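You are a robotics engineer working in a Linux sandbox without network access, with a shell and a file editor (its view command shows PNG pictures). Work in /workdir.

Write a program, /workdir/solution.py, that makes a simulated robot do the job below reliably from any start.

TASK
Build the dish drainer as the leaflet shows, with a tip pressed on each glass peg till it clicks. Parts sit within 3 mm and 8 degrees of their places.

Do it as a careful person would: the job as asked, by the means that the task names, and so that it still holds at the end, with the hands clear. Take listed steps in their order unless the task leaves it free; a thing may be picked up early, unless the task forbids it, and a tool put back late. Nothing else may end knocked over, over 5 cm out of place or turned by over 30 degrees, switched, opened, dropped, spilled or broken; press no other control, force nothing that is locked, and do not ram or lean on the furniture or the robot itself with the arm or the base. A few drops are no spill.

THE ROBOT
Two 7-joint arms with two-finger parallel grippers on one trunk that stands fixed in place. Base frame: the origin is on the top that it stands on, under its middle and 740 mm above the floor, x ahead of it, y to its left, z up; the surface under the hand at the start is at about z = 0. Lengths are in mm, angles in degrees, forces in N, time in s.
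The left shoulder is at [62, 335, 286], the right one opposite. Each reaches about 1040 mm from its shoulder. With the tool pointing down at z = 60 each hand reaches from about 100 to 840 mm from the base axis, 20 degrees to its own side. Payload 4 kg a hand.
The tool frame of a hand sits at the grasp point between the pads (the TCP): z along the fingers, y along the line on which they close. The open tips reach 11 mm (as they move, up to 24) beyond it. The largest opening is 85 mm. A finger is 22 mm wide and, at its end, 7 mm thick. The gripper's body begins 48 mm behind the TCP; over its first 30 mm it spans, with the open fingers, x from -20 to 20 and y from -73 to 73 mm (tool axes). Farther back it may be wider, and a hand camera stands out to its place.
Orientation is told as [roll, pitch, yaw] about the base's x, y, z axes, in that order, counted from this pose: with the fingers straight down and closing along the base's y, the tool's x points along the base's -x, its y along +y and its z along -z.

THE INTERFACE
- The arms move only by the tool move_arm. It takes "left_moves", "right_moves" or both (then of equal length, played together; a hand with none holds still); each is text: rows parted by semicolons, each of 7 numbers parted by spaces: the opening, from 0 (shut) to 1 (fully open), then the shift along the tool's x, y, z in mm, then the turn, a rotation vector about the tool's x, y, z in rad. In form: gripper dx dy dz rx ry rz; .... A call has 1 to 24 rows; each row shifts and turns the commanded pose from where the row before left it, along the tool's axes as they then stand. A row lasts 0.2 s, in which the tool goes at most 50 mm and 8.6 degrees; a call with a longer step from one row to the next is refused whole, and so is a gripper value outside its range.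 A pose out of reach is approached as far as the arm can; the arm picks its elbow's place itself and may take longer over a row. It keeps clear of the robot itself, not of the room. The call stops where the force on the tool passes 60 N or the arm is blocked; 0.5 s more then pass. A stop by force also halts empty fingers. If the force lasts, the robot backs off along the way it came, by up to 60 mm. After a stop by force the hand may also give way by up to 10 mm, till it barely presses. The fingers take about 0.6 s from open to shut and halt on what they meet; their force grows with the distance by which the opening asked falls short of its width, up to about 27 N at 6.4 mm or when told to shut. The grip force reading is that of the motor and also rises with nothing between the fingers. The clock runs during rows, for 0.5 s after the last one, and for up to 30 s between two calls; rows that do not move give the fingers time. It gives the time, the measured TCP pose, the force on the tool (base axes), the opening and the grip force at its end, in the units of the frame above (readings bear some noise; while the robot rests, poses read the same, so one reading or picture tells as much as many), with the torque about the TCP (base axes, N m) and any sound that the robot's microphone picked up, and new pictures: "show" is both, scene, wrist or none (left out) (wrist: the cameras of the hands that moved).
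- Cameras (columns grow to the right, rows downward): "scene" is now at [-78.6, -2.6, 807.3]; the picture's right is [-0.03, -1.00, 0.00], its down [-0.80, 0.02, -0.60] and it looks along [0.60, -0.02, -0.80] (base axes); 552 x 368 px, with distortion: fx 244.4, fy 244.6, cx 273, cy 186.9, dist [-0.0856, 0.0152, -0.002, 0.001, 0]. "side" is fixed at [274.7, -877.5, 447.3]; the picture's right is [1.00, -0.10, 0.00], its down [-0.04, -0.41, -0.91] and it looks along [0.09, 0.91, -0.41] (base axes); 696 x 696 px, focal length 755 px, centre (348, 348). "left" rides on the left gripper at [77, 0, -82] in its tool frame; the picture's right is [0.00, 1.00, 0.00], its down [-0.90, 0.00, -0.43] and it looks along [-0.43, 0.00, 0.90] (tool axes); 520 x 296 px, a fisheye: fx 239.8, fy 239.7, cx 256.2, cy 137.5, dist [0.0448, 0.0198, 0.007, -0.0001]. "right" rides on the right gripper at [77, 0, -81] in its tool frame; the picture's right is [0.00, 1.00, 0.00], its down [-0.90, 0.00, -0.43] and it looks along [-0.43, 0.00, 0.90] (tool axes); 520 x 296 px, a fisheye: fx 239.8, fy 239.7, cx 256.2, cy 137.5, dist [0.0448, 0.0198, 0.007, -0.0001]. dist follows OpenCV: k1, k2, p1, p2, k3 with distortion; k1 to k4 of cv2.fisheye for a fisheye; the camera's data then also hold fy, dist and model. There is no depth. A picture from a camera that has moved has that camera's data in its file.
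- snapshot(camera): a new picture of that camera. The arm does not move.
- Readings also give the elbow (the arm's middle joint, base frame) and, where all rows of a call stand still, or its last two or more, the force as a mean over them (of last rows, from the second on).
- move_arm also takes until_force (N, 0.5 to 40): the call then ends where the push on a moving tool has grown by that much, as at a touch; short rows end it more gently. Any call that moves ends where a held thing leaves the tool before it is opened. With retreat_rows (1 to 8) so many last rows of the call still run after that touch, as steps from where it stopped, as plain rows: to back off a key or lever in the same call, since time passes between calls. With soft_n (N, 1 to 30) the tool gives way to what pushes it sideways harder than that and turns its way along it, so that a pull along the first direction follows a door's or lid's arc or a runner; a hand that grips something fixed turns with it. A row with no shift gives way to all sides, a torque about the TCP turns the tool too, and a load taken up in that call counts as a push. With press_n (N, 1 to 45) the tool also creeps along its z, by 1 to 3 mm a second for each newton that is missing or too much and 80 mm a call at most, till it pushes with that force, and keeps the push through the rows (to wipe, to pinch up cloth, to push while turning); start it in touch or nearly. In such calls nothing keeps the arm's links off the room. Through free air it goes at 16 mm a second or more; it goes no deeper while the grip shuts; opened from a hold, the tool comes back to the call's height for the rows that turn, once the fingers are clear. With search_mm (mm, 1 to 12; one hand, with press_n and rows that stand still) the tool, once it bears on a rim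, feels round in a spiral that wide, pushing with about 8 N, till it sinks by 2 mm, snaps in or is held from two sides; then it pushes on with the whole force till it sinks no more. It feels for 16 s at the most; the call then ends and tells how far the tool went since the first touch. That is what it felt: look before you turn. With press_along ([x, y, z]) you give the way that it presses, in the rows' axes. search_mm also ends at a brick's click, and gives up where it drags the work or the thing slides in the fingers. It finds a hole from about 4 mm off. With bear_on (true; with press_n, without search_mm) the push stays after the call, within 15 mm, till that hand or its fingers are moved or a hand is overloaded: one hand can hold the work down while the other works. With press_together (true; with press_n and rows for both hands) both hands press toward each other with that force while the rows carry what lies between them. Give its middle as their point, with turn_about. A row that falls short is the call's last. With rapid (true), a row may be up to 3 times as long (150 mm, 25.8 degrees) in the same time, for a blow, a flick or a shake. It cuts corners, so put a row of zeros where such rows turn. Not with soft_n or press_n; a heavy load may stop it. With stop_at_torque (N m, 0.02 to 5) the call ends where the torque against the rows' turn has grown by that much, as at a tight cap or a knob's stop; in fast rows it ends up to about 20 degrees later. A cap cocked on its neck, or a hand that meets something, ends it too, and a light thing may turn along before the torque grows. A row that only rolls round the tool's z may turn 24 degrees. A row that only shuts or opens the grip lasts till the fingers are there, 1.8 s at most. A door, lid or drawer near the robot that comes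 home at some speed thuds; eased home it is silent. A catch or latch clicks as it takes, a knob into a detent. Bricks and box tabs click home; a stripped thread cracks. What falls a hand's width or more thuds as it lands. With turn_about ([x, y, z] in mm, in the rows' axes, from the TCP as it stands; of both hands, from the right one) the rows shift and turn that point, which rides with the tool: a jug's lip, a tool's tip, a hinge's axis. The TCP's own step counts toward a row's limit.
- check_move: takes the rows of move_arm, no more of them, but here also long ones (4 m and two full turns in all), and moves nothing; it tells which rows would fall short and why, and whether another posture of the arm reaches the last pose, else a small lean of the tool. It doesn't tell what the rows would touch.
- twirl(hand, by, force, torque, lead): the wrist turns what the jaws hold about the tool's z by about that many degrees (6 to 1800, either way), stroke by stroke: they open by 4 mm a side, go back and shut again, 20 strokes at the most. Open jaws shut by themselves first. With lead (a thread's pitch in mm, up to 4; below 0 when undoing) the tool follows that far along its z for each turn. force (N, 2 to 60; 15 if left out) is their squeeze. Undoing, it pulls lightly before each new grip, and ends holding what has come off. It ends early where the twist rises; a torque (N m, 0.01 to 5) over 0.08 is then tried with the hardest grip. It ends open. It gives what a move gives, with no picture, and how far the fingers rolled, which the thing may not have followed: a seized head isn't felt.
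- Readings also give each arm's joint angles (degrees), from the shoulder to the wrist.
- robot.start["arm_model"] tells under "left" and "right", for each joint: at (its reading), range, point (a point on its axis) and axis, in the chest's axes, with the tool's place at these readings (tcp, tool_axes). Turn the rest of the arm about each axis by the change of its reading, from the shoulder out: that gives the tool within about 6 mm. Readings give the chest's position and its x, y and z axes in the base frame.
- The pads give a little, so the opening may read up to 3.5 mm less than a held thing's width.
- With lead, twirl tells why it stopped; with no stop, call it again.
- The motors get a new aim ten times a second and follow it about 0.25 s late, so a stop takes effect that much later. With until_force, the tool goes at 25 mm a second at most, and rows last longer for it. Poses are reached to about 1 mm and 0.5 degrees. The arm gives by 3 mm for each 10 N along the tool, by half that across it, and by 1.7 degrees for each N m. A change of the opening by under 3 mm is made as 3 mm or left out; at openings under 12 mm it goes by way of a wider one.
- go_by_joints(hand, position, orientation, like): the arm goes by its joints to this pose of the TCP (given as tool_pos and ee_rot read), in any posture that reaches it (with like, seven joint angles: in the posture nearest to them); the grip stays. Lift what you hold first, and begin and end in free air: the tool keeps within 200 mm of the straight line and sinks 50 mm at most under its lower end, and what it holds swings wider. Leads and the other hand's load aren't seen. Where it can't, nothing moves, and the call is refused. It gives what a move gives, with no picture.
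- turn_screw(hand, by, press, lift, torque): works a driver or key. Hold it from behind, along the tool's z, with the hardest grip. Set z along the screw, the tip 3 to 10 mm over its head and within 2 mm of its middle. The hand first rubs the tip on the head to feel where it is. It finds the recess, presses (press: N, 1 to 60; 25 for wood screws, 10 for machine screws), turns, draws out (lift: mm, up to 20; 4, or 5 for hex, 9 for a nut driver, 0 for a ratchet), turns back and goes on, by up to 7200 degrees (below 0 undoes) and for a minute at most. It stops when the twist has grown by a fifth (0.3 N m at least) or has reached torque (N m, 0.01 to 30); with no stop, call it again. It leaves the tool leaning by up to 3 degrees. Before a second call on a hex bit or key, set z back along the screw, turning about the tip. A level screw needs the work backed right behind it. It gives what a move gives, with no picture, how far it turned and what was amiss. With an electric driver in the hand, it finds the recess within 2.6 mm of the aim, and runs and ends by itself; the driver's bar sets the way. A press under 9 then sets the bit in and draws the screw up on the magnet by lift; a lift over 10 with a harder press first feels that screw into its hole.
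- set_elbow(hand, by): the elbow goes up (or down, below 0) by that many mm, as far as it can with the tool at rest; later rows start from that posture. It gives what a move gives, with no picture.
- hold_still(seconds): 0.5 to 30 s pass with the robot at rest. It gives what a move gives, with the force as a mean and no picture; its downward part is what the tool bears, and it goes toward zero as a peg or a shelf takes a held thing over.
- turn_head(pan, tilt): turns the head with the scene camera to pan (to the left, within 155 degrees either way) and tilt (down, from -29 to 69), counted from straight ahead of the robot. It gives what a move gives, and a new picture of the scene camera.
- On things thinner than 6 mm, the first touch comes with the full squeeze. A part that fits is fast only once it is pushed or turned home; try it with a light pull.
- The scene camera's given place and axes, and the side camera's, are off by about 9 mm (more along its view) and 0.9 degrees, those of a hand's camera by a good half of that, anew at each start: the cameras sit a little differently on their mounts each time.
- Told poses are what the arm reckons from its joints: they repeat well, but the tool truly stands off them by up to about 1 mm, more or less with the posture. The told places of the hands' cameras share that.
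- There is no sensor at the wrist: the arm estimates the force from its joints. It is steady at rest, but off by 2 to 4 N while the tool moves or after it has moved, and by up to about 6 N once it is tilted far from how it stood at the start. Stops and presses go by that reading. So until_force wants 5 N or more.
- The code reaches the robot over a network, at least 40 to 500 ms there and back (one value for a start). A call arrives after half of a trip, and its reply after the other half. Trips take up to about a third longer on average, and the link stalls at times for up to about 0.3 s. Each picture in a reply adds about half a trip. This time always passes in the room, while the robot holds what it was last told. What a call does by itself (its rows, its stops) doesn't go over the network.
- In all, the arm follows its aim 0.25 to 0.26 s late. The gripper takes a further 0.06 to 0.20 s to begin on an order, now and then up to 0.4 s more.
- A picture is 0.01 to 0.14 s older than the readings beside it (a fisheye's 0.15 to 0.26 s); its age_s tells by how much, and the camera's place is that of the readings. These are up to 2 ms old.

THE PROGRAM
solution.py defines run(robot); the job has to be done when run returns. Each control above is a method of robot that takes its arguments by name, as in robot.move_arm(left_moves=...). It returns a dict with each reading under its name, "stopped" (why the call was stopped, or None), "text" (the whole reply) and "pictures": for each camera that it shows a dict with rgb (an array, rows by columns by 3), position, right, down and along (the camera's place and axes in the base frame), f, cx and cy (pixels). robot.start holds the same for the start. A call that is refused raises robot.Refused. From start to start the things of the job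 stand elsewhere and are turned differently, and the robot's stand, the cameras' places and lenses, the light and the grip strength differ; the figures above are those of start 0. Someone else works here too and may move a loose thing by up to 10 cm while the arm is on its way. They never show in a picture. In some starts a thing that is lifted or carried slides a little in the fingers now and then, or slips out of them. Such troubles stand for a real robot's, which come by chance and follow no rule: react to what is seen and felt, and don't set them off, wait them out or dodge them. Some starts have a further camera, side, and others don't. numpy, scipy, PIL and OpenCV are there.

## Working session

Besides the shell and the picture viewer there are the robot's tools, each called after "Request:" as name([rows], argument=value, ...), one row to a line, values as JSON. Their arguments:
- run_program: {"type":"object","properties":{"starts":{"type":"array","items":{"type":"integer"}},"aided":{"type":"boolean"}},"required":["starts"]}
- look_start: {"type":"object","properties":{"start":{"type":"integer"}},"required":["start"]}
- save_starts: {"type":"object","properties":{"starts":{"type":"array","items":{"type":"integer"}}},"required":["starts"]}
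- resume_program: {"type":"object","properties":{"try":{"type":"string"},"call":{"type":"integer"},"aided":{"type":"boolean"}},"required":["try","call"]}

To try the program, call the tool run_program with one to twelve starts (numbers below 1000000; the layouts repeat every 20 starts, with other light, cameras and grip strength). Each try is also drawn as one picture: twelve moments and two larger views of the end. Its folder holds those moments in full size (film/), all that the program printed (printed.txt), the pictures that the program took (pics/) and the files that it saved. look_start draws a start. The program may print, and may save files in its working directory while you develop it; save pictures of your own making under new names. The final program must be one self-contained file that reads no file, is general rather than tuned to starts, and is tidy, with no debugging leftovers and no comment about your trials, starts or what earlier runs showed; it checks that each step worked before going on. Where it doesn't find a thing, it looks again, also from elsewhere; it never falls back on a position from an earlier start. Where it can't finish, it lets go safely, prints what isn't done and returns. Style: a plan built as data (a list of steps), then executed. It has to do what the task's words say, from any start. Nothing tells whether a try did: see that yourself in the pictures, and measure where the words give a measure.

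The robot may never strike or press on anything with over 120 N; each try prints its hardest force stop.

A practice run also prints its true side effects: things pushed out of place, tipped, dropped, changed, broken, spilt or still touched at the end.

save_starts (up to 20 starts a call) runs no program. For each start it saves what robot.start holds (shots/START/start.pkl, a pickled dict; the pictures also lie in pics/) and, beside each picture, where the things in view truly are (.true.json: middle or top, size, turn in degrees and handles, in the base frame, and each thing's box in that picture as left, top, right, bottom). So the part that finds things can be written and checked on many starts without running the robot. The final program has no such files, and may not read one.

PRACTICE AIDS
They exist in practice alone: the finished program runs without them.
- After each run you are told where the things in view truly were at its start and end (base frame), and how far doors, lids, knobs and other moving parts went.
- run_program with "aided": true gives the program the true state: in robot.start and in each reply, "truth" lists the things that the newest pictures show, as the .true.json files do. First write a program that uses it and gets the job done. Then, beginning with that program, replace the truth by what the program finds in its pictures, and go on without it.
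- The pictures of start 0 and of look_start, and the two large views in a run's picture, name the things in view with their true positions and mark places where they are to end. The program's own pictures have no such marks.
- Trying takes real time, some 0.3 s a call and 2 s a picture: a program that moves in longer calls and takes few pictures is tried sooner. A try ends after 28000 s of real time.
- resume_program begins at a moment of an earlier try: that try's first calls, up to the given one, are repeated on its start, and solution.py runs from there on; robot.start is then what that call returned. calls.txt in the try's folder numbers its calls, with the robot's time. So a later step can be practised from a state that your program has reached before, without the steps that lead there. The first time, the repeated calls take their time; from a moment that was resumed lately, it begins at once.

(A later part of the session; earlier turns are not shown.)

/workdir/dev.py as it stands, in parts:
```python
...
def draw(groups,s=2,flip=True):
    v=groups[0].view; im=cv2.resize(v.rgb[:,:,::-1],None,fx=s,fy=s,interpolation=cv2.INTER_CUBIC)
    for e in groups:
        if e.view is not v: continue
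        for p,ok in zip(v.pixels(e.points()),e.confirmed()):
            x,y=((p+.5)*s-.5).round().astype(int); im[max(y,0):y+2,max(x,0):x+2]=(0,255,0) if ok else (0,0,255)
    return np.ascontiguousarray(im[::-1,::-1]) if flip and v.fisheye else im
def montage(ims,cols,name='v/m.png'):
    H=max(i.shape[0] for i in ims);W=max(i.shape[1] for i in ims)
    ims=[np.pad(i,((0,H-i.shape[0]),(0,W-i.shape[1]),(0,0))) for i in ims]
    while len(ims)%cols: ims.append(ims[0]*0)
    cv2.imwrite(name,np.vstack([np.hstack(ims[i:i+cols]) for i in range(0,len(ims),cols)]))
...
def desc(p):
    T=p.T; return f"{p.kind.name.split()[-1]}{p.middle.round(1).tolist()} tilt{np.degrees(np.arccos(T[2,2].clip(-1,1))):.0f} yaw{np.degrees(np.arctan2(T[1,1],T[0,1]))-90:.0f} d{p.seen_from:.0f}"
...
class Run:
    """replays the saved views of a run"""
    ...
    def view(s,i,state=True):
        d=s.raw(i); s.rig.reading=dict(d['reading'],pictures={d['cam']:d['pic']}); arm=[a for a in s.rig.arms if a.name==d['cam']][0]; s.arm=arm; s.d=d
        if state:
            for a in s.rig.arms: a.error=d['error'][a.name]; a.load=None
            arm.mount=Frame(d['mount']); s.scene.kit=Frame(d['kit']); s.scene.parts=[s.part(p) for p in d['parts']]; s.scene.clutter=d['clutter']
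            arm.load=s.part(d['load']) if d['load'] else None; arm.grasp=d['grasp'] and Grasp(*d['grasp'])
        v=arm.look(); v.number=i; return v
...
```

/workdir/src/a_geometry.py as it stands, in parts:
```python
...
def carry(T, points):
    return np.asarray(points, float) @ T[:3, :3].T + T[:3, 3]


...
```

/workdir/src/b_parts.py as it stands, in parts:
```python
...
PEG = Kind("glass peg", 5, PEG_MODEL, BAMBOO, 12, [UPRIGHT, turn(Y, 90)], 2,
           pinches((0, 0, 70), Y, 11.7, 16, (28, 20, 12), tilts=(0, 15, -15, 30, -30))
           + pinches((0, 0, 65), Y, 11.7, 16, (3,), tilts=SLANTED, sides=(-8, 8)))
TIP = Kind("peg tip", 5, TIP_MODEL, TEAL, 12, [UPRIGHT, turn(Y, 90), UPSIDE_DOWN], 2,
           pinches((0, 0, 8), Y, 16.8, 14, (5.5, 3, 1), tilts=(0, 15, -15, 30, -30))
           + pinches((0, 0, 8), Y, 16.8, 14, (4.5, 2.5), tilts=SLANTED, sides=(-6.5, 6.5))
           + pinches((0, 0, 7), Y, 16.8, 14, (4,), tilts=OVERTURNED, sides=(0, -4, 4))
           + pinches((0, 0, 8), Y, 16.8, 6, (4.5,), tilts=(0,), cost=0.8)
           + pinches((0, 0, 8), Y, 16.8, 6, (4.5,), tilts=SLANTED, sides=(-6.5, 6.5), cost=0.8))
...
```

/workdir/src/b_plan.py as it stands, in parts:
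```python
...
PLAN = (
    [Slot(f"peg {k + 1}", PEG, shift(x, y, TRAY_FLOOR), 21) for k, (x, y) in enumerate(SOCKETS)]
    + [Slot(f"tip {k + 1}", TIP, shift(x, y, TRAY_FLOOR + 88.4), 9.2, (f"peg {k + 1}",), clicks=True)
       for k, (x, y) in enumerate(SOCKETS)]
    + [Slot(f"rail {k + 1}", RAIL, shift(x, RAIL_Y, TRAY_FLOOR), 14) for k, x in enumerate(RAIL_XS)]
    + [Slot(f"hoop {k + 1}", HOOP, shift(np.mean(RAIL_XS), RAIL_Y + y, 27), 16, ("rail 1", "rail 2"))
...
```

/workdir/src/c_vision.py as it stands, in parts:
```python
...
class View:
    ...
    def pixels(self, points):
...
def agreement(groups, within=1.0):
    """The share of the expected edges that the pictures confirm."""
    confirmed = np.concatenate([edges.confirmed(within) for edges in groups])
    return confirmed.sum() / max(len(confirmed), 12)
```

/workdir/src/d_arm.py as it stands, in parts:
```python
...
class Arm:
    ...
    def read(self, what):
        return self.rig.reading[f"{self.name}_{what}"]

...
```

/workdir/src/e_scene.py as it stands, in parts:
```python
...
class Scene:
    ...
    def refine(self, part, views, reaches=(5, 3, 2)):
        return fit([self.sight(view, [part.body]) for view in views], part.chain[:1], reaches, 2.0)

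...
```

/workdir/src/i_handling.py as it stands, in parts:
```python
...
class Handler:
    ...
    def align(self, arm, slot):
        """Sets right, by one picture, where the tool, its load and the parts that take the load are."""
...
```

```bash
cd /workdir && cat runs/008_start21/log.txt | cut -c1-230 | sed 's/  */ /g' | head -150
```

```text
[40s c11 r61 p10] camera left True [ 0.33 5.96 5.82 -0.61 0.15 0.32] kit [386.67 -39.79 0.4 -0.09 -0.07 0. ] err [ 0. 0. -0. 0. 0. 0.]
[75s c21 r107 p14] camera right True [ -2.77 2.21 -11.71 0.01 0.55 -0.33] kit [386.67 -39.79 0.4 -0.09 -0.07 0. ] err [ 0.67 -0.14 0.35 -0.01 -0.04 0.04]
[75s c21 r112 p19] view 0 (5.3s) +pot[396.7, -292.0, 50.4] tilt0 yaw85 d340; +tip[237.7, -9.7, 21.3] tilt0 yaw-0 d318; +tip[193.8, -90.6, 10.3] tilt0 yaw0 d353; +rail[292.5, 258.2, 21.9] tilt0 yaw0 d427;
[75s c21 r116 p22] view 3 (1.1s) +tip[170.8, -250.0, 10.5] tilt0 yaw0 d375; +tip[143.8, -194.1, 10.4] tilt0 yaw0 d374;
[93s c23 r140 p26] view 8 (0.9s) +tip[169.1, -368.1, 10.7] tilt0 yaw0 d332;
[100s c25 r157 p29] view 9 (1.9s) +rail[156.7, 156.8, 16.9] tilt7 yaw31 d291;
[100s c25 r157 p29] search done; missing []
[100s c25 r157 p29] pot[396.6, -291.7, 50.5] tilt0 yaw85 d331; tip[237.8, -9.5, 21.3] tilt0 yaw-0 d277; tip[193.9, -90.5, 10.3] tilt0 yaw0 d303; rail[292.5, 258.2, 21.9] tilt0 yaw0 d427; tip[171.1, -250.1, 10.5] tilt0 yaw-0 d293; 
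[100s c25 r157 p29] ===== peg 1
[100s c25 r158 p29] job 0.6s peg[464.1, -239.7, 60.6] tilt0 yaw0 dinf right g0 cost0.77 pick tilt0 cam-120 place tilt0 cam-30
[111s c29 r176 p29] confirm 10 True [-0.27 0.32 -0.01 0.28 -0.18 0. ]
[118s c33 r187 p29] taken w 12.1 load [-0.72 0.55 0.17 0.02 -0.08 -0. ]
[122s c35 r196 p30] mv 2 {} foot [-1.41 0.6 35.82 -0.03 0.15 0. ] F [-0.6 2.7 -0.5] w 12.1 right joints allow a turn about the tool's z of: [130.0, -290.0]
[123s c36 r200 p30] mv 2 {'show': 'wrist'} foot [-1.76 0.91 35.31 0.07 0.05 -0. ] F [-1. 2.8 -1.1] w 12.1 right joints allow a turn about the tool's z of: [130.0, -290.0]
[123s c36 r200 p30] align 11 load [ 0.12 -0.62 0.77 -0.01 -1.34 -0.02] tool [ 0.65 0.06 0.65 -0.05 -0.02 -0.04] ok ['88/125', '761/1016']
[125s c37 r204 p30] mv 2 {} foot [ 0.09 -0.64 28.9 -0.07 -0.11 -0. ] F [-0.5 1.4 -0.4] w 12.1 right joints allow a turn about the tool's z of: [130.0, -290.0]
[126s c38 r207 p30] mv 2 {'show': 'wrist'} foot [ 0.09 -0.64 29.3 -0.07 -0.11 -0. ] F [-0.5 1.5 -0.4] w 12.1 right joints allow a turn about the tool's z of: [130.0, -290.0]
[126s c38 r208 p31] align 12 load [ 0.23 -0.58 0.74 0.09 -1.21 -0.02] tool [-0.1 0.01 -0.24 -0. 0.02 0.03] ok ['75/124', '709/981']
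[129s c39 r212 p31] mv 3 {} foot [ 0.57 0.84 25.67 -0.17 0.05 0. ] F [-0.1 1.2 0. ] w 12.1 right joints allow a turn about the tool's z of: [130.0, -290.0]
[130s c40 r214 p31] mv 2 {} foot [-0.12 -0.63 23.28 0.13 0.35 -0. ] F [-0.4 1.3 0. ] w 12.1 right joints allow a turn about the tool's z of: [130.0, -290.0]
[132s c41 r219 p31] mv 7 {'until_force': 7} foot [ 0.68 0.04 16.96 0.03 -0.35 0. ] F [-1.7 3. 0.8] w 12.1 right joints allow a turn about the tool's z of: [130.0, -290.0]
[136s c42 r230 p31] mv 13 {'until_force': 9} foot [-0.55 -0.42 -0.63 -0.27 0.05 0. ] F [-3. 1.2 8.3] w 12.1 right joints allow a turn about the tool's z of: [130.0, -290.0]
[137s c43 r235 p31] mv 2 {'show': 'wrist'} foot [-0.55 -0.42 -0.63 -0.27 0.05 0. ] F [-2.9 1.2 8.1] w 12.1 right joints allow a turn about the tool's z of: [130.0, -290.0]
[141s c46 r244 p32] released peg 1 14 [-0.47 -0.43 -2.48 -0.35 0.11 0. ]
[141s c46 r244 p32] ===== peg 2
[141s c46 r245 p32] job 0.3s peg[464.1, -286.7, 60.7] tilt0 yaw0 dinf right g0 cost0.52 pick tilt0 cam-60 place tilt0 cam-30
[149s c50 r253 p32] confirm 15 False [0. 0. 0. 0. 0. 0.]
[149s c50 r255 p34] view 15 (1.4s) +peg[469.8, -294.7, 68.0] tilt17 yaw-12 d151;
[149s c50 r255 p34] SETBACK the glass peg is not where it was
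[149s c50 r255 p34] job 0.3s peg[469.8, -294.7, 68.0] tilt17 yaw-12 d151 right g0 cost0.44 pick tilt17 cam-102 place tilt0 cam-30
[156s c54 r265 p34] confirm 16 False [0. 0. 0. 0. 0. 0.]
[156s c54 r266 p36] SETBACK the glass peg is not where it was
[156s c54 r266 p36] ===== peg 3
[156s c54 r267 p36] job 0.5s peg[464.1, -333.7, 60.8] tilt0 yaw0 dinf right g0 cost0.40 pick tilt0 cam-60 place tilt0 cam0
[164s c58 r276 p36] confirm 17 True [ 0.54 -0.99 0.02 0.4 0.23 -0. ]
[171s c62 r286 p36] taken w 12.1 load [ 0.24 0.69 -0.72 0.21 -0.05 -0. ]
[175s c64 r293 p36] mv 2 {} foot [ 1.04 1.08 34.46 0.24 -0.16 0. ] F [-0.1 1.4 -0.2] w 12.1 right joints allow a turn about the tool's z of: [190.0, -260.0]
[176s c65 r296 p36] mv 2 {'show': 'wrist'} foot [ 0.84 1.37 33.96 0.24 -0.16 0. ] F [-0.3 1.3 -0.1] w 12.1 right joints allow a turn about the tool's z of: [190.0, -260.0]
[176s c65 r296 p37] align 18 load [-0.91 -0.6 0.33 0.16 -1.23 0.01] tool [ 0.45 0.32 0.32 0.03 -0.09 0.04] ok ['84/117', '826/1072']
[178s c66 r299 p37] mv 2 {} foot [ 0.1 -0.99 28.99 0.06 -0.08 0. ] F [-1.2 1.4 0.6] w 12.1 right joints allow a turn about the tool's z of: [190.0, -260.0]
[179s c67 r302 p37] mv 2 {'show': 'wrist'} foot [ 0. -0.79 29.09 0.06 -0.08 0. ] F [-1.2 1.4 0.6] w 12.1 right joints allow a turn about the tool's z of: [190.0, -260.0]
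[179s c67 r303 p38] align 19 load [-0.73 -0.61 0.05 0.15 -1.13 0.01] tool [ 0.17 0.32 -0.33 0.01 -0.08 0.05] ok ['83/115', '778/1038']
[182s c68 r306 p38] mv 3 {} foot [-0.11 0.51 26.21 0.05 -0.17 0. ] F [-1.3 1.4 0.3] w 12.1 right joints allow a turn about the tool's z of: [190.0, -260.0]
[183s c69 r309 p38] mv 3 {} foot [-0.2 0.4 22.61 0.05 -0.17 0. ] F [-0.9 1.5 0.7] w 12.1 right joints allow a turn about the tool's z of: [190.0, -260.0]
[185s c70 r313 p38] mv 6 {'until_force': 7} foot [ 0.02 -0.01 17.21 0.05 0.33 -0. ] F [0.4 2.3 1.4] w 12.1 right joints allow a turn about the tool's z of: [190.0, -260.0]
[188s c71 r322 p38] mv 13 {'until_force': 9} foot [-0.35 -0.24 0.71 0.05 0.33 -0. ] F [-0.7 1.3 1.3] w 12.1 right joints allow a turn about the tool's z of: [190.0, -260.0] stopped in row 13 (right hand): the force on th
[190s c72 r327 p38] mv 2 {'show': 'wrist'} foot [-0.45 -0.34 0.71 0.05 0.33 -0. ] F [-0.7 1.4 1.3] w 12.1 right joints allow a turn about the tool's z of: [190.0, -260.0]
[194s c75 r335 p39] released peg 3 21 [-0.36 -0.28 -1.21 -0.33 0.44 0. ]
[194s c75 r335 p39] ===== peg 4
[194s c75 r336 p40] job 0.5s peg[464.1, -380.7, 60.8] tilt0 yaw0 dinf right g0 cost0.38 pick tilt0 cam-60 place tilt0 cam-30
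[201s c79 r347 p40] confirm 22 True [ 0.7 -0.36 -0.09 0.44 0.22 0. ]
[208s c83 r359 p40] taken w 12.1 load [ 0.32 0.3 -0.17 -0.06 0.25 -0. ]
[212s c85 r367 p40] mv 2 {} foot [-0.85 0.72 35.01 -0.11 0.62 0. ] F [-1.9 1.6 -0.8] w 12.1 right joints allow a turn about the tool's z of: [170.0, -290.0]
[213s c86 r370 p40] mv 2 {'show': 'wrist'} foot [-0.73 0.91 35.31 -0.11 0.62 0. ] F [-1.8 1.9 -0.9] w 12.1 right joints allow a turn about the tool's z of: [170.0, -290.0]
[213s c86 r371 p41] align 23 load [-0.28 -0.52 0.06 -0.17 -1.08 0.01] tool [-0.33 0.4 0.06 -0.01 -0.04 0.06] ok ['81/117', '674/957']
[215s c87 r374 p41] mv 2 {} foot [ 0.34 0.43 28.49 -0.23 -0.11 -0. ] F [-0.8 0.9 0.2] w 12.1 right joints allow a turn about the tool's z of: [170.0, -290.0]
[216s c88 r377 p41] mv 2 {'show': 'wrist'} foot [ 0.25 0.38 28.79 -0.23 -0.11 -0. ] F [-0.9 1. 0. ] w 12.1 right joints allow a turn about the tool's z of: [170.0, -290.0]
[216s c88 r378 p42] align 24 load [-0.42 -0.42 -0.1 -0.02 -0.7 0.01] tool [ 0.02 -0.03 -0.34 -0.03 -0.03 0.02] ok ['75/116', '671/988']
[219s c89 r382 p42] mv 3 {} foot [ 0.37 -1.03 25.88 -0.05 -0.16 -0. ] F [-1.6 1. 0. ] w 12.1 right joints allow a turn about the tool's z of: [170.0, -290.0]
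[220s c90 r385 p42] mv 3 {} foot [-0.09 0.2 22.48 -0.05 -0.16 -0. ] F [-0.8 1. -0.3] w 12.1 right joints allow a turn about the tool's z of: [170.0, -290.0]
[222s c91 r390 p42] mv 6 {'until_force': 7} foot [ 0.03 0.16 17.48 0.25 0.04 -0. ] F [-2.1 0.9 0.2] w 12.1 right joints allow a turn about the tool's z of: [170.0, -290.0]
[225s c92 r398 p42] mv 13 {'until_force': 9} foot [-0.23 0.17 0.28 -0.05 0.34 0. ] F [-1.6 2.2 1.9] w 12.1 right joints allow a turn about the tool's z of: [170.0, -290.0] stopped in row 12 (right hand): the force on th
[226s c93 r402 p42] mv 2 {'show': 'wrist'} foot [-0.38 0.03 0.27 -0.05 0.44 0. ] F [-1.6 2. 2. ] w 12.1 right joints allow a turn about the tool's z of: [170.0, -290.0]
[230s c96 r409 p43] released peg 4 26 [-0.32 0.07 -1.71 -0.12 0.45 0. ]
[230s c96 r409 p43] ===== peg 5
[230s c96 r410 p43] job 0.6s peg[464.1, -427.7, 60.9] tilt0 yaw0 dinf right g0 cost0.36 pick tilt0 cam-60 place tilt0 cam-30
[238s c100 r421 p43] confirm 27 True [ 0.77 -0.75 -0.1 0.81 0.18 -0. ]
[244s c104 r434 p43] taken w 12.1 load [ 0.08 0.37 -0.15 0.35 -0.11 -0. ]
[248s c106 r441 p43] mv 2 {} foot [-0.21 1.4 34.28 0.34 -0.11 0. ] F [-0.8 1.2 1.6] w 12.1 right joints allow a turn about the tool's z of: [180.0, -290.0]
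[249s c107 r444 p43] mv 2 {'show': 'wrist'} foot [-0.46 0.91 34.08 0.24 -0.11 0. ] F [-0.9 1.2 0.9] w 12.1 right joints allow a turn about the tool's z of: [180.0, -290.0]
[249s c107 r445 p44] align 28 load [-0.68 -0.26 -0.04 0.08 -1.12 0. ] tool [-0.8 -1.98 1.93 0.06 -0.06 0.05] ok ['81/114', '492/725']
[251s c108 r448 p44] mv 2 {} foot [-0.38 0.47 29.48 0.31 0.31 -0. ] F [-0.9 1.2 0.4] w 12.1 right joints allow a turn about the tool's z of: [180.0, -290.0]
[252s c109 r451 p44] mv 2 {'show': 'wrist'} foot [-0.3 0.34 29.38 0.31 0.21 -0. ] F [-1. 1.2 0.4] w 12.1 right joints allow a turn about the tool's z of: [180.0, -290.0]
[252s c109 r452 p45] align 29 load [-0.67 -0.22 -0.24 0.23 -1.16 0. ] tool [ 0.01 -0.1 0.37 0.03 -0.2 -0. ] ok ['75/109', '455/678']
[254s c110 r456 p45] mv 3 {} foot [-0.3 0.37 25.61 0.13 0.07 -0. ] F [0.1 1.1 1. ] w 12.1 right joints allow a turn about the tool's z of: [180.0, -290.0]
[256s c111 r458 p45] mv 2 {} foot [-0.02 -0.65 23.01 -0.37 -0.13 -0. ] F [0.6 1.6 0.5] w 12.1 right joints allow a turn about the tool's z of: [180.0, -290.0]
[258s c112 r462 p45] mv 7 {'until_force': 7} foot [ 1.25 -1.43 18.22 -0.07 -0.13 -0. ] F [-0.6 3.9 3.8] w 12.1 right joints allow a turn about the tool's z of: [180.0, -290.0]
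[261s c113 r473 p45] mv 13 {'until_force': 9} foot [ 0.07 -1.14 -1.29 -0.37 -0.13 -0. ] F [0.4 5.9 0.2] w 12.1 right joints allow a turn about the tool's z of: [180.0, -290.0] stopped in row 13 (right hand): the force on the 
[262s c114 r478 p45] mv 2 {'show': 'wrist'} foot [-0.01 -1. -1.19 -0.38 -0.03 -0. ] F [0.2 7.2 0.7] w 12.1 right joints allow a turn about the tool's z of: [180.0, -290.0]
[266s c117 r485 p46] released peg 5 31 [ 0.18 -1.42 -1.37 -0.07 1.15 0. ]
[266s c117 r485 p46] ===== tip 1
[274s c121 r495 p47] view 32 (1.1s) -tip[237.8, -9.5, 21.3] tilt0 yaw-0 d277; +tip[237.5, -7.9, 21.2] tilt0 yaw-0 d201;
[274s c121 r496 p48] job 0.6s tip[237.5, -7.9, 21.2] tilt0 yaw-0 d201 right g0 cost0.65 pick tilt0 cam-0 place tilt0 cam30
[280s c124 r504 p48] confirm 33 True [-0.1 -0.01 0.01 0.14 0. 0. ]
[287s c128 r515 p48] taken w 14.8 load [ 0.74 0.29 -0.06 0.27 0. 0. ]
[291s c130 r524 p48] mv 1 {} foot [ 0.42 0.29 23.02 0.24 0.36 -0. ] F [-0.2 1.9 -0.4] w 16.4 right joints allow a turn about the tool's z of: [190.0, -220.0]
[293s c131 r529 p48] mv 2 {'show': 'wrist'} foot [ 0.28 0.25 23.12 0.24 0.36 -0. ] F [-0.2 1.9 -0.2] w 16.8 right joints allow a turn about the tool's z of: [190.0, -220.0]
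[293s c131 r530 p49] align 34 load [-0.53 -0.28 0.55 0.03 -1.57 0.01] tool [-0.09 1.24 -1.44 -0.22 -0.01 0.06] ok ['26/55', '548/696', '88/115']
[295s c132 r537 p49] mv 3 {} foot [ 0.14 0.35 17.28 -0.09 -0.15 -0. ] F [-0.9 2. 0.8] w 16.8 right joints allow a turn about the tool's z of: [190.0, -220.0]
[296s c133 r542 p49] mv 2 {'show': 'wrist'} foot [-0.1 0.14 17.38 -0.09 -0.15 -0. ] F [-0.8 2. 0.3] w 16.8 right joints allow a turn about the tool's z of: [190.0, -220.0]
[296s c133 r542 p50] align 35 load [-0.49 -0.3 0.5 0.03 -1.51 0.01] tool [ 0.5 -0.29 -0.49 0.04 0.09 -0.09] ok ['26/55', '571/713', '83/109']
[299s c134 r549 p50] mv 3 {} foot [ 0.3 -0.25 13.78 0.11 -0.21 0. ] F [-0.8 2.9 0.1] w 16.8 right joints allow a turn about the tool's z of: [190.0, -220.0]
[300s c135 r552 p50] mv 2 {} foot [-0.35 -0.14 11.27 -0.09 0.49 0. ] F [ 0.3 2.4 -0.4] w 16.8 right joints allow a turn about the tool's z of: [190.0, -220.0]
[302s c136 r558 p50] mv 7 {'until_force': 7} foot [-1.59 -0.06 7.85 0.01 0.09 -0. ] F [-0.5 1. 5.8] w 16.8 right joints allow a turn about the tool's z of: [190.0, -220.0]
[307s c137 r573 p50] mv 20 {'until_force': 32} foot [-2.84 -0.85 -2.57 -0.09 0.69 0. ] F [-1.1 1.5 18.1] w 16.4 right joints allow a turn about the tool's z of: [190.0, -230.0] heard: snap
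[308s c138 r579 p50] mv 2 {'show': 'wrist'} foot [-2.84 -0.85 -2.57 -0.09 0.69 0. ] F [-1.1 1.4 18. ] w 16.4 right joints allow a turn about the tool's z of: [190.0, -230.0]
[312s c141 r590 p51] released tip 1 37 [-1.11 -0.33 -0.02 -0.63 1.76 0.01]
[312s c141 r590 p51] ===== tip 2
[312s c141 r590 p51] ===== tip 3
[320s c144 r601 p52] view 38 (1.2s) -tip[196.2, -87.0, 10.3] tilt0 yaw-0 d246; +tip[191.5, -90.7, 8.6] tilt90 yaw-171 d205;
[320s c144 r603 p55] job 2.1s tip[191.5, -90.7, 8.6] tilt90 yaw-171 d205 None
[336s c149 r623 p56] view 39 (1.4s) -tip[142.9, -193.8, 10.4] tilt0 yaw0 d278; +tip[144.1, -193.9, 10.5] tilt0 yaw0 d184;
[336s c149 r624 p57] job 0.5s tip[144.1, -193.9, 10.5] tilt0 yaw0 d184 left g0 cost0.61 pick tilt0 cam-150 place tilt1 cam-90
[343s c152 r633 p57] confirm 40 True [-0.49 -0.14 -0.1 0.14 -0.14 -0. ]
[350s c156 r644 p57] taken w 14.8 load [ 0.51 -0.1 0.25 0.31 0.31 0. ]
[355s c158 r658 p58] mv 2 {'show': 'wrist'} foot [ 0.45 -0.12 23.36 0.33 0.35 -0. ] F [-0.4 -0.6 1.2] w 16.8 left joints allow a turn about the tool's z of: [170.0, -260.0]
[355s c158 r658 p58] align 41 load [-0.03 0.05 -0.28 -0. 0.41 -0. ] tool [ 0.04 0.38 0.3 -0. 0.01 -0.01] ok ['28/55', '401/509', '86/131']
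[358s c159 r669 p58] mv 3 {} foot [ 0.36 -0.75 18.12 -0.2 -0.22 -0. ] F [0. 0.3 1.3] w 16.8 left joints allow a turn about the tool's z of: [160.0, -260.0]
[359s c160 r674 p58] mv 2 {'show': 'wrist'} foot [ 0.25 -0.56 17.92 -0.2 -0.22 -0. ] F [-0.1 0.1 1.2] w 16.8 left joints allow a turn about the tool's z of: [160.0, -260.0]
[359s c160 r675 p59] align 42 load [-0.05 0.07 -0.23 -0. 0.39 -0. ] tool [-0.19 0.29 0.32 0.01 0.01 0.03] ok ['32/62', '408/519', '80/123']
[361s c161 r683 p59] mv 3 {} foot [ 0.04 0.94 13.55 0.32 0.12 -0. ] F [ 0.4 -0.1 1. ] w 16.8 left joints allow a turn about the tool's z of: [160.0, -260.0]
[363s c162 r687 p59] mv 2 {} foot [-0.09 -0.87 11.44 -0.18 0.12 0. ] F [0. 0.2 0.5] w 16.8 left joints allow a turn about the tool's z of: [160.0, -260.0]
[365s c163 r695 p59] mv 7 {'until_force': 7} foot [-0.79 -0.99 7.65 -0.28 0.22 0. ] F [-0.2 0.6 5.5] w 16.8 left joints allow a turn about the tool's z of: [170.0, -260.0]
[370s c164 r715 p59] mv 20 {'until_force': 32} foot [-1.97 -0.23 -4.83 -0.38 0.22 0. ] F [-0.9 -1.2 17.1] w 16.8 left joints allow a turn about the tool's z of: [170.0, -260.0] heard: snap
[371s c165 r721 p59] mv 2 {'show': 'wrist'} foot [-1.87 -0.07 -5.13 -0.28 0.22 0. ] F [-0.9 -1. 17.3] w 16.8 left joints allow a turn about the tool's z of: [170.0, -260.0]
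[376s c168 r735 p60] released tip 3 44 [-2.19 0.07 -3.64 -0.66 -0.01 -0. ]
[376s c168 r735 p60] ===== tip 4
[376s c168 r738 p63] job 3.2s tip[191.5, -90.7, 8.6] tilt90 yaw-171 d205 None
[376s c168 r739 p63] job 0.5s tip[171.1, -249.8, 10.6] tilt0 yaw0 d192 left g0 cost0.76 pick tilt0 cam-60 place tilt1 cam-30
[386s c171 r751 p64] confirm 45 True [-0.41 -0.59 -0.02 0.14 0.24 -0.02]
[393s c175 r761 p64] taken w 14.8 load [ 0.46 -0.41 0.7 -0.19 -0.09 0. ]
[397s c177 r769 p64] mv 1 {} foot [ 0.52 0.18 24.31 -0.1 -0.13 -0. ] F [-0.7 -0.1 0. ] w 16.0 left joints allow a turn about the tool's z of: [220.0, -190.0]
[398s c178 r774 p64] mv 2 {'show': 'wrist'} foot [ 0.2 0.34 23.81 -0.1 -0.13 -0. ] F [-0.6 0.2 0.7] w 16.8 left joints allow a turn about the tool's z of: [220.0, -190.0]
[398s c178 r775 p65] align 46 load [-0.29 0.18 -0.07 -0.07 -0.27 -0. ] tool [ 0.48 0.44 0.35 -0.02 0.06 0.09] ok ['25/47', '604/855', '86/134']
[400s c179 r785 p65] mv 3 {} foot [-0.66 0.07 17.2 -0.1 0.11 0. ] F [-2.1 -0.9 1. ] w 16.8 left joints allow a turn about the tool's z of: [220.0, -190.0]
[402s c180 r790 p65] mv 2 {'show': 'wrist'} foot [-0.57 0.12 17.5 -0.1 0.11 0. ] F [-1.8 -0.8 1.3] w 16.8 left joints allow a turn about the tool's z of: [220.0, -190.0]
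[402s c180 r791 p66] align 47 load [-0.35 0.19 0.02 -0.07 -0.45 -0. ] tool [-0.16 -0.1 -0.38 0.01 -0.01 0.02] ok ['30/47', '577/832', '87/118']
[404s c181 r800 p66] mv 3 {} foot [ 0.42 -0.11 13.79 -0.15 0.05 0. ] F [-0.5 0.1 1.7] w 16.8 left joints allow a turn about the tool's z of: [220.0, -190.0]
[405s c182 r805 p66] mv 2 {} foot [-0. 0. 11.29 -0.15 0.05 0. ] F [-0.8 -0.4 1.8] w 16.8 left joints allow a turn about the tool's z of: [220.0, -190.0]
[407s c183 r814 p66] mv 7 {'until_force': 7} foot [-1. -0.02 8. 0.15 -0.15 0. ] F [-1.2 0.1 6.3] w 16.8 left joints allow a turn about the tool's z of: [220.0, -190.0]
[412s c184 r836 p66] mv 21 {'until_force': 32} foot [-1.84 0.56 -2.21 0.35 0.75 -0. ] F [ 0.1 0.2 20.5] w 16.8 left joints allow a turn about the tool's z of: [220.0, -190.0] heard: snap
[414s c185 r843 p66] mv 2 {'show': 'wrist'} foot [-1.89 0.64 -2.21 0.35 0.75 -0. ] F [ 0. 0.3 20.8] w 16.8 left joints allow a turn about the tool's z of: [220.0, -190.0]
[418s c188 r855 p66] released tip 4 49 [-1.92 0.42 0.19 1.04 1.2 -0.01]
[418s c188 r855 p66] ===== tip 5
[418s c188 r858 p70] job 3.2s tip[191.5, -90.7, 8.6] tilt90 yaw-171 d205 None
[434s c193 r876 p71] view 50 (0.8s) -tip[169.2, -367.6, 10.7] tilt0 yaw0 d247; +tip[168.9, -367.7, 10.7] tilt0 yaw-0 d184;
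[434s c193 r877 p72] job 1.2s tip[168.9, -367.7, 10.7] tilt0 yaw-0 d184 left g5 cost1.18 pick tilt15 cam-150 place tilt16 cam-90
[441s c196 r887 p73] confirm 51 True [-0.09 -0.47 0.08 -0.06 -0.07 0.01]
[448s c200 r896 p73] taken w 14.8 load [-0.09 0.2 -0.11 0.53 0.14 0. ]
[452s c202 r908 p73] mv 2 {'show': 'wrist'} foot [-0.29 -0.42 22.73 0.62 0.09 -0. ] F [-0.6 -1.5 0.2] w 16.8 left joints allow a turn about the tool's z of: [170.0, -250.0]
[452s c202 r909 p74] align 52 load [-0.31 -0.18 -0.06 -0.02 -0.62 -0.02] tool [-1.81 0.08 -0.44 0.01 -0.14 0.06] ok ['30/61', '584/784', '60/97']
[454s c203 r919 p74] mv 2 {} foot [ 0.15 -0.29 18.25 -0.23 0.16 0. ] F [-0.3 -0.7 0.2] w 16.8 left joints allow a turn about the tool's z of: [170.0, -260.0]
[456s c204 r925 p74] mv 2 {'show': 'wrist'} foot [ 0.21 -0.2 17.84 -0.24 0.06 0. ] F [-0.1 -0.8 0. ] w 16.8 left joints allow a turn about the tool's z of: [170.0, -260.0]
[456s c204 r925 p75] align 53 load [-0.3 -0.2 -0.12 -0.02 -0.43 -0.03] tool [ 0.01 0.29 0.7 -0.01 -0.07 -0.11] ok ['31/66', '589/757', '45/88']
[458s c205 r933 p75] mv 3 {} foot [ 0.01 0.27 13.5 0.29 0.27 -0. ] F [ 0.1 -0.2 0.6] w 16.8 left joints allow a turn about the tool's z of: [170.0, -260.0]
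[459s c206 r937 p75] mv 2 {} foot [-0.07 0.26 11.75 -0.19 -0.23 -0. ] F [ 0. -0.8 0.6] w 16.8 left joints allow a turn about the tool's z of: [170.0, -260.0]
[461s c207 r946 p75] mv 7 {'until_force': 7} foot [-0.71 -0.45 8.15 0.1 0.17 -0. ] F [ 0.1 -1. 5.5] w 16.8 left joints allow a turn about the tool's z of: [170.0, -260.0]
[466s c208 r968 p75] mv 21 {'until_force': 32} foot [-2.82 -3.93 1.31 -0.66 0.98 0.01] F [-0.6 1.2 20.5] w 16.8 left joints allow a turn about the tool's z of: [170.0, -260.0]
[467s c209 r975 p75] mv 2 {'show': 'wrist'} foot [-2.82 -3.93 1.31 -0.66 0.98 0.01] F [-0.8 1.1 20.5] w 16.8 left joints allow a turn about the tool's z of: [170.0, -260.0]
[472s c212 r991 p75] released tip 5 55 [ 1.79 -3.02 0.81 -1.79 3.11 0.05]
```

```bash
cd /workdir && cat > lg.sh <<'EOF'
#!/bin/bash
# lg.sh run: compact log
sed -E "s/(left|right) joints allow a turn about the tool's z of: \[[^]]*\]//; s/ r[0-9]+ p[0-9]+\]/]/; s/  +/ /g; s/\[ /[/g; s/ \]/]/g; s/-0\.( |\])/0\1/g; s/until_force/uf/" runs/$1/log.txt | grep -v "'show': 'wrist'" | cut -c1-${2:-200}
EOF
chmod +x lg.sh; ./lg.sh 008_start21 | sed -n '/= rail 1/,$p'; ./lg.sh 008_start20 | grep -E "job|SETB|confirm|view|relea|stopped" | cut -c1-170;  grep -h "stopped in" runs/008_start21/replies.txt | head -2
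```

```text
[472s c212] ===== rail 1
[481s c216] view 56 (2.4s) -rail[292.5, 258.2, 21.9] tilt0 yaw0 d427; +rail[291.5, 260.4, 22.5] tilt0 yaw-0 d186;
[481s c216] job 2.6s rail[291.5, 260.4, 22.5] tilt0 yaw-0 d186 left g88 cost2.49 pick tilt30 cam-90 place tilt30 cam-90
[491s c219] confirm 57 True [-0.18 0.08 -0.09 0.15 0.27 -0.06]
[498s c223] taken w 24.2 load [0.32 -1.05 0.69 -0.03 0.06 -0.13]
[500s c224] mv 2 {} foot [115.42 -258.38 78.91 -0.27 0.01 -0.09] F [0.1 -0.6 -0.8] w 24.2 
[505s c226] mv 5 {} foot [0.28 0.07 28.11 0.03 0.01 -0.09] F [-0.4 -0.8 -0.6] w 24.2 
[506s c227] align 58 load [-0.18 -0.18 0.17 -0.05 0.28 -0.04] tool [1.04 -1.32 -0.55 -0.05 0.27 -0.1] ok ['353/463', '836/1137']
[508s c228] mv 3 {} foot [-0.5 -0.29 21.99 -0.03 -0.09 0.13] F [-0.2 -1. 0.2] w 24.2 
[510s c229] align 59 load [0.4 -0.14 -0.48 -0.2 0.33 -0.07] tool [0.22 0.05 -0.33 0.06 0. -0.03] ok ['374/458', '842/1130']
[512s c230] mv 3 {} foot [1.14 0.15 19.1 -0.07 -0.14 -0.27] F [0. -0.4 0.] w 24.2 
[513s c231] mv 3 {} foot [-0.69 -0.01 16.2 0.03 0.12 0.18] F [-0.5 -0.8 -0.2] w 24.2 
[515s c232] mv 7 {'uf': 7} foot [-0.27 -0.22 9.6 0.03 0.12 0.18] F [-0.7 -0.3 0.4] w 24.2 
[518s c233] mv 11 {'uf': 9} foot [-0.01 -0.18 0.09 -0.07 0.03 -0.17] F [-0.1 -0.6 1.4] w 24.2 stopped in row 11 (left hand): the force on the tool changed by as much as was asked; the commanded pose n
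[523s c237] released rail 1 61 [-0.44 0.46 1.05 0.6 -0.38 0.05]
[523s c237] ===== rail 2
[537s c242] view 62 (1.1s) -rail[155.0, 158.8, 17.0] tilt5 yaw31 d262;
[71s c21] view 0 (2.7s) +tip[182.9, -69.6, 8.8] tilt90 yaw24 d379; +rail[292.2, 308.5, 22.5] tilt0 yaw0 d402;
[71s c21] view 3 (1.4s) +tip[184.8, -109.6, 10.5] tilt0 yaw-0 d350;
[71s c21] view 4 (5.8s) +pot[371.6, -249.7, 49.9] tilt1 yaw-3 d359;
[91s c23] view 8 (2.5s) +tip[156.6, -297.8, 8.9] tilt90 yaw-187 d302; +tip[238.3, -424.4, 10.6] tilt0 yaw0 d282; +tip[248.5, -373.5, 21.6] tilt0 yaw0 d269;
[99s c25] view 9 (2.7s) -tip[183.0, -70.4, 8.8] tilt90 yaw9 d345; +tip[181.0, -70.2, 10.5] tilt0 yaw-0 d326; +rail[180.2, 143.7, 11.6] tilt1 yaw-5 d288;
[99s c25] job 0.8s peg[463.2, -189.9, 60.3] tilt0 yaw-0 dinf right g0 cost0.58 pick tilt0 cam-60 place tilt0 cam-0
[109s c29] confirm 10 True [0.14 -0.44 -0.11 0.14 -0.08 0]
[137s c46] released peg 1 14 [-0.68 0.06 -1.4 -0.22 0.51 0.]
[137s c46] job 0.5s peg[463.2, -236.9, 60.3] tilt0 yaw-0 dinf right g0 cost0.53 pick tilt0 cam-60 place tilt0 cam-30
[144s c50] confirm 15 True [-0.1 -0.04 0.05 -0.93 -0.48 0.]
[167s c63] mv 13 {'uf': 9} foot [0.22 -0.42 0.08 -0.07 0.23 0.] F [-2. -1.2 2.8] w 11.9 stopped in row 13 (right hand): the force on the tool changed by as much as was as
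[171s c67] released peg 2 19 [0.2 -0.56 -0.94 -0.29 0.1 0.]
[171s c67] job 0.6s peg[463.1, -283.9, 60.3] tilt0 yaw-0 dinf right g0 cost0.42 pick tilt0 cam-60 place tilt0 cam-30
[178s c71] confirm 20 True [-0.35 0.31 -0.03 -0.79 0.01 0.]
[201s c84] mv 13 {'uf': 9} foot [0.37 -0.24 -0.04 0.09 -0.1 0.] F [-0.8 0.2 2.6] w 11.9 stopped in row 13 (right hand): the force on the tool changed by as much as was as
[205s c88] released peg 3 24 [0.46 -0.45 -1.41 -0.17 0.31 0.]
[205s c88] job 0.6s peg[463.0, -330.9, 60.3] tilt0 yaw-0 dinf right g0 cost0.35 pick tilt0 cam-60 place tilt0 cam-30
[212s c92] confirm 25 True [0.54 -0.32 0.02 -0.32 -0.12 0.]
[233s c105] mv 13 {'uf': 9} foot [-0.44 -0.15 -0.06 -0.24 -0.21 0] F [-3.1 1.3 3.5] w 11.9 stopped in row 12 (right hand): the force on the tool changed by as much as was
[238s c109] released peg 4 29 [-0.33 -0.22 -1.26 0.07 0.42 0]
[238s c109] job 0.6s peg[463.0, -377.9, 60.4] tilt0 yaw-0 dinf right g0 cost0.36 pick tilt0 cam-60 place tilt0 cam-30
[244s c113] confirm 30 True [0.32 -0.89 -0.06 0.57 0.39 0]
[271s c130] released peg 5 34 [0.57 -1.32 -2.79 0. 0.32 0]
[279s c134] view 35 (1.0s) -tip[181.0, -70.2, 10.5] tilt0 yaw-0 d326; +tip[180.2, -68.6, 10.4] tilt0 yaw-0 d193;
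[279s c134] job 0.8s tip[180.2, -68.6, 10.4] tilt0 yaw-0 d193 right g0 cost1.00 pick tilt0 cam60 place tilt1 cam60
[285s c137] confirm 36 True [-0.12 -0.1 -0.1 -0.05 -0.03 0]
[315s c154] released tip 1 40 [-0.7 0.66 -0.51 0.51 1.61 -0.01]
[315s c154] job 0.6s tip[184.3, -107.4, 10.4] tilt0 yaw-0 d207 left g0 cost1.23 pick tilt0 cam-90 place tilt0 cam-30
[330s c161] confirm 41 True [0.99 -2.39 0.04 0.28 0.03 0]
[336s c165] ! move_arm stopped in row 5 (left hand): the held thing left the tool; the commanded pose is now the measured one
[336s c165] SETBACK the peg tip slipped out of the left hand
stopped in row 13 (right hand): the force on the tool changed by as much as was asked; the commanded pose now lies on the row's line, as far along as the tool got
stopped in row 12 (right hand): the force on the tool changed by as much as was asked; the commanded pose now lies on the row's line, as far along as the tool got
```

```bash
cd /workdir && cat >> dev.py <<'EOF'
def around(v,im,point,s,r=(80,60)):
    x,y=((v.size-1-v.pixels(point))*s).astype(int); rx,ry=r[0]*s,r[1]*s; im=np.pad(im,((ry,ry),(rx,rx),(0,0))); x=np.clip(x,0,v.size[0]*s); y=np.clip(y,0,v.size[1]*s); return im[y:y+2*ry,x:x+2*rx]
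def near(R,kind,p): return min((q for q in R.scene.parts if q.kind is kind),key=lambda q:np.linalg.norm(q.middle-p))
EOF
cat > t9.py <<'EOF'
exec(open('dev.py').read())
ims=[]
R=Run('008_start21')
for i,kind,p in((15,PEG,(464,-287,60)),(10,PEG,(464,-240,60)),(38,TIP,(194,-90,10))):
    v=R.view(i); q=near(R,kind,p); e=R.scene.refine(q,[v]); print(i,desc(q),agreement(e)); ims.append(around(v,draw(e,3),q.middle,3,(80,70)))
h=Handler(R.rig,R.scene,R.mover); R.rig.robot.snapshot=None
for i,name in((12,'peg 1'),(35,'tip 1'),(42,'tip 3')):
    v=R.view(i); slot=[s for s in PLAN if s.name==name][0]; e=h.align(R.arm,slot); v=e[0].view; ims.append(around(v,draw(e,3),carry(R.arm.T,R.arm.load.middle),3,(80,70)))
montage(ims,3)
EOF
python3 t9.py
```

```text
15 peg[465.3, -288.3, 60.7] tilt1 yaw-0 dinf 0.4064516129032258
10 peg[463.7, -239.6, 60.6] tilt0 yaw0 dinf 0.6601307189542484
38 tip[191.9, -88.8, 10.3] tilt0 yaw0 d246 0.5849056603773585
```

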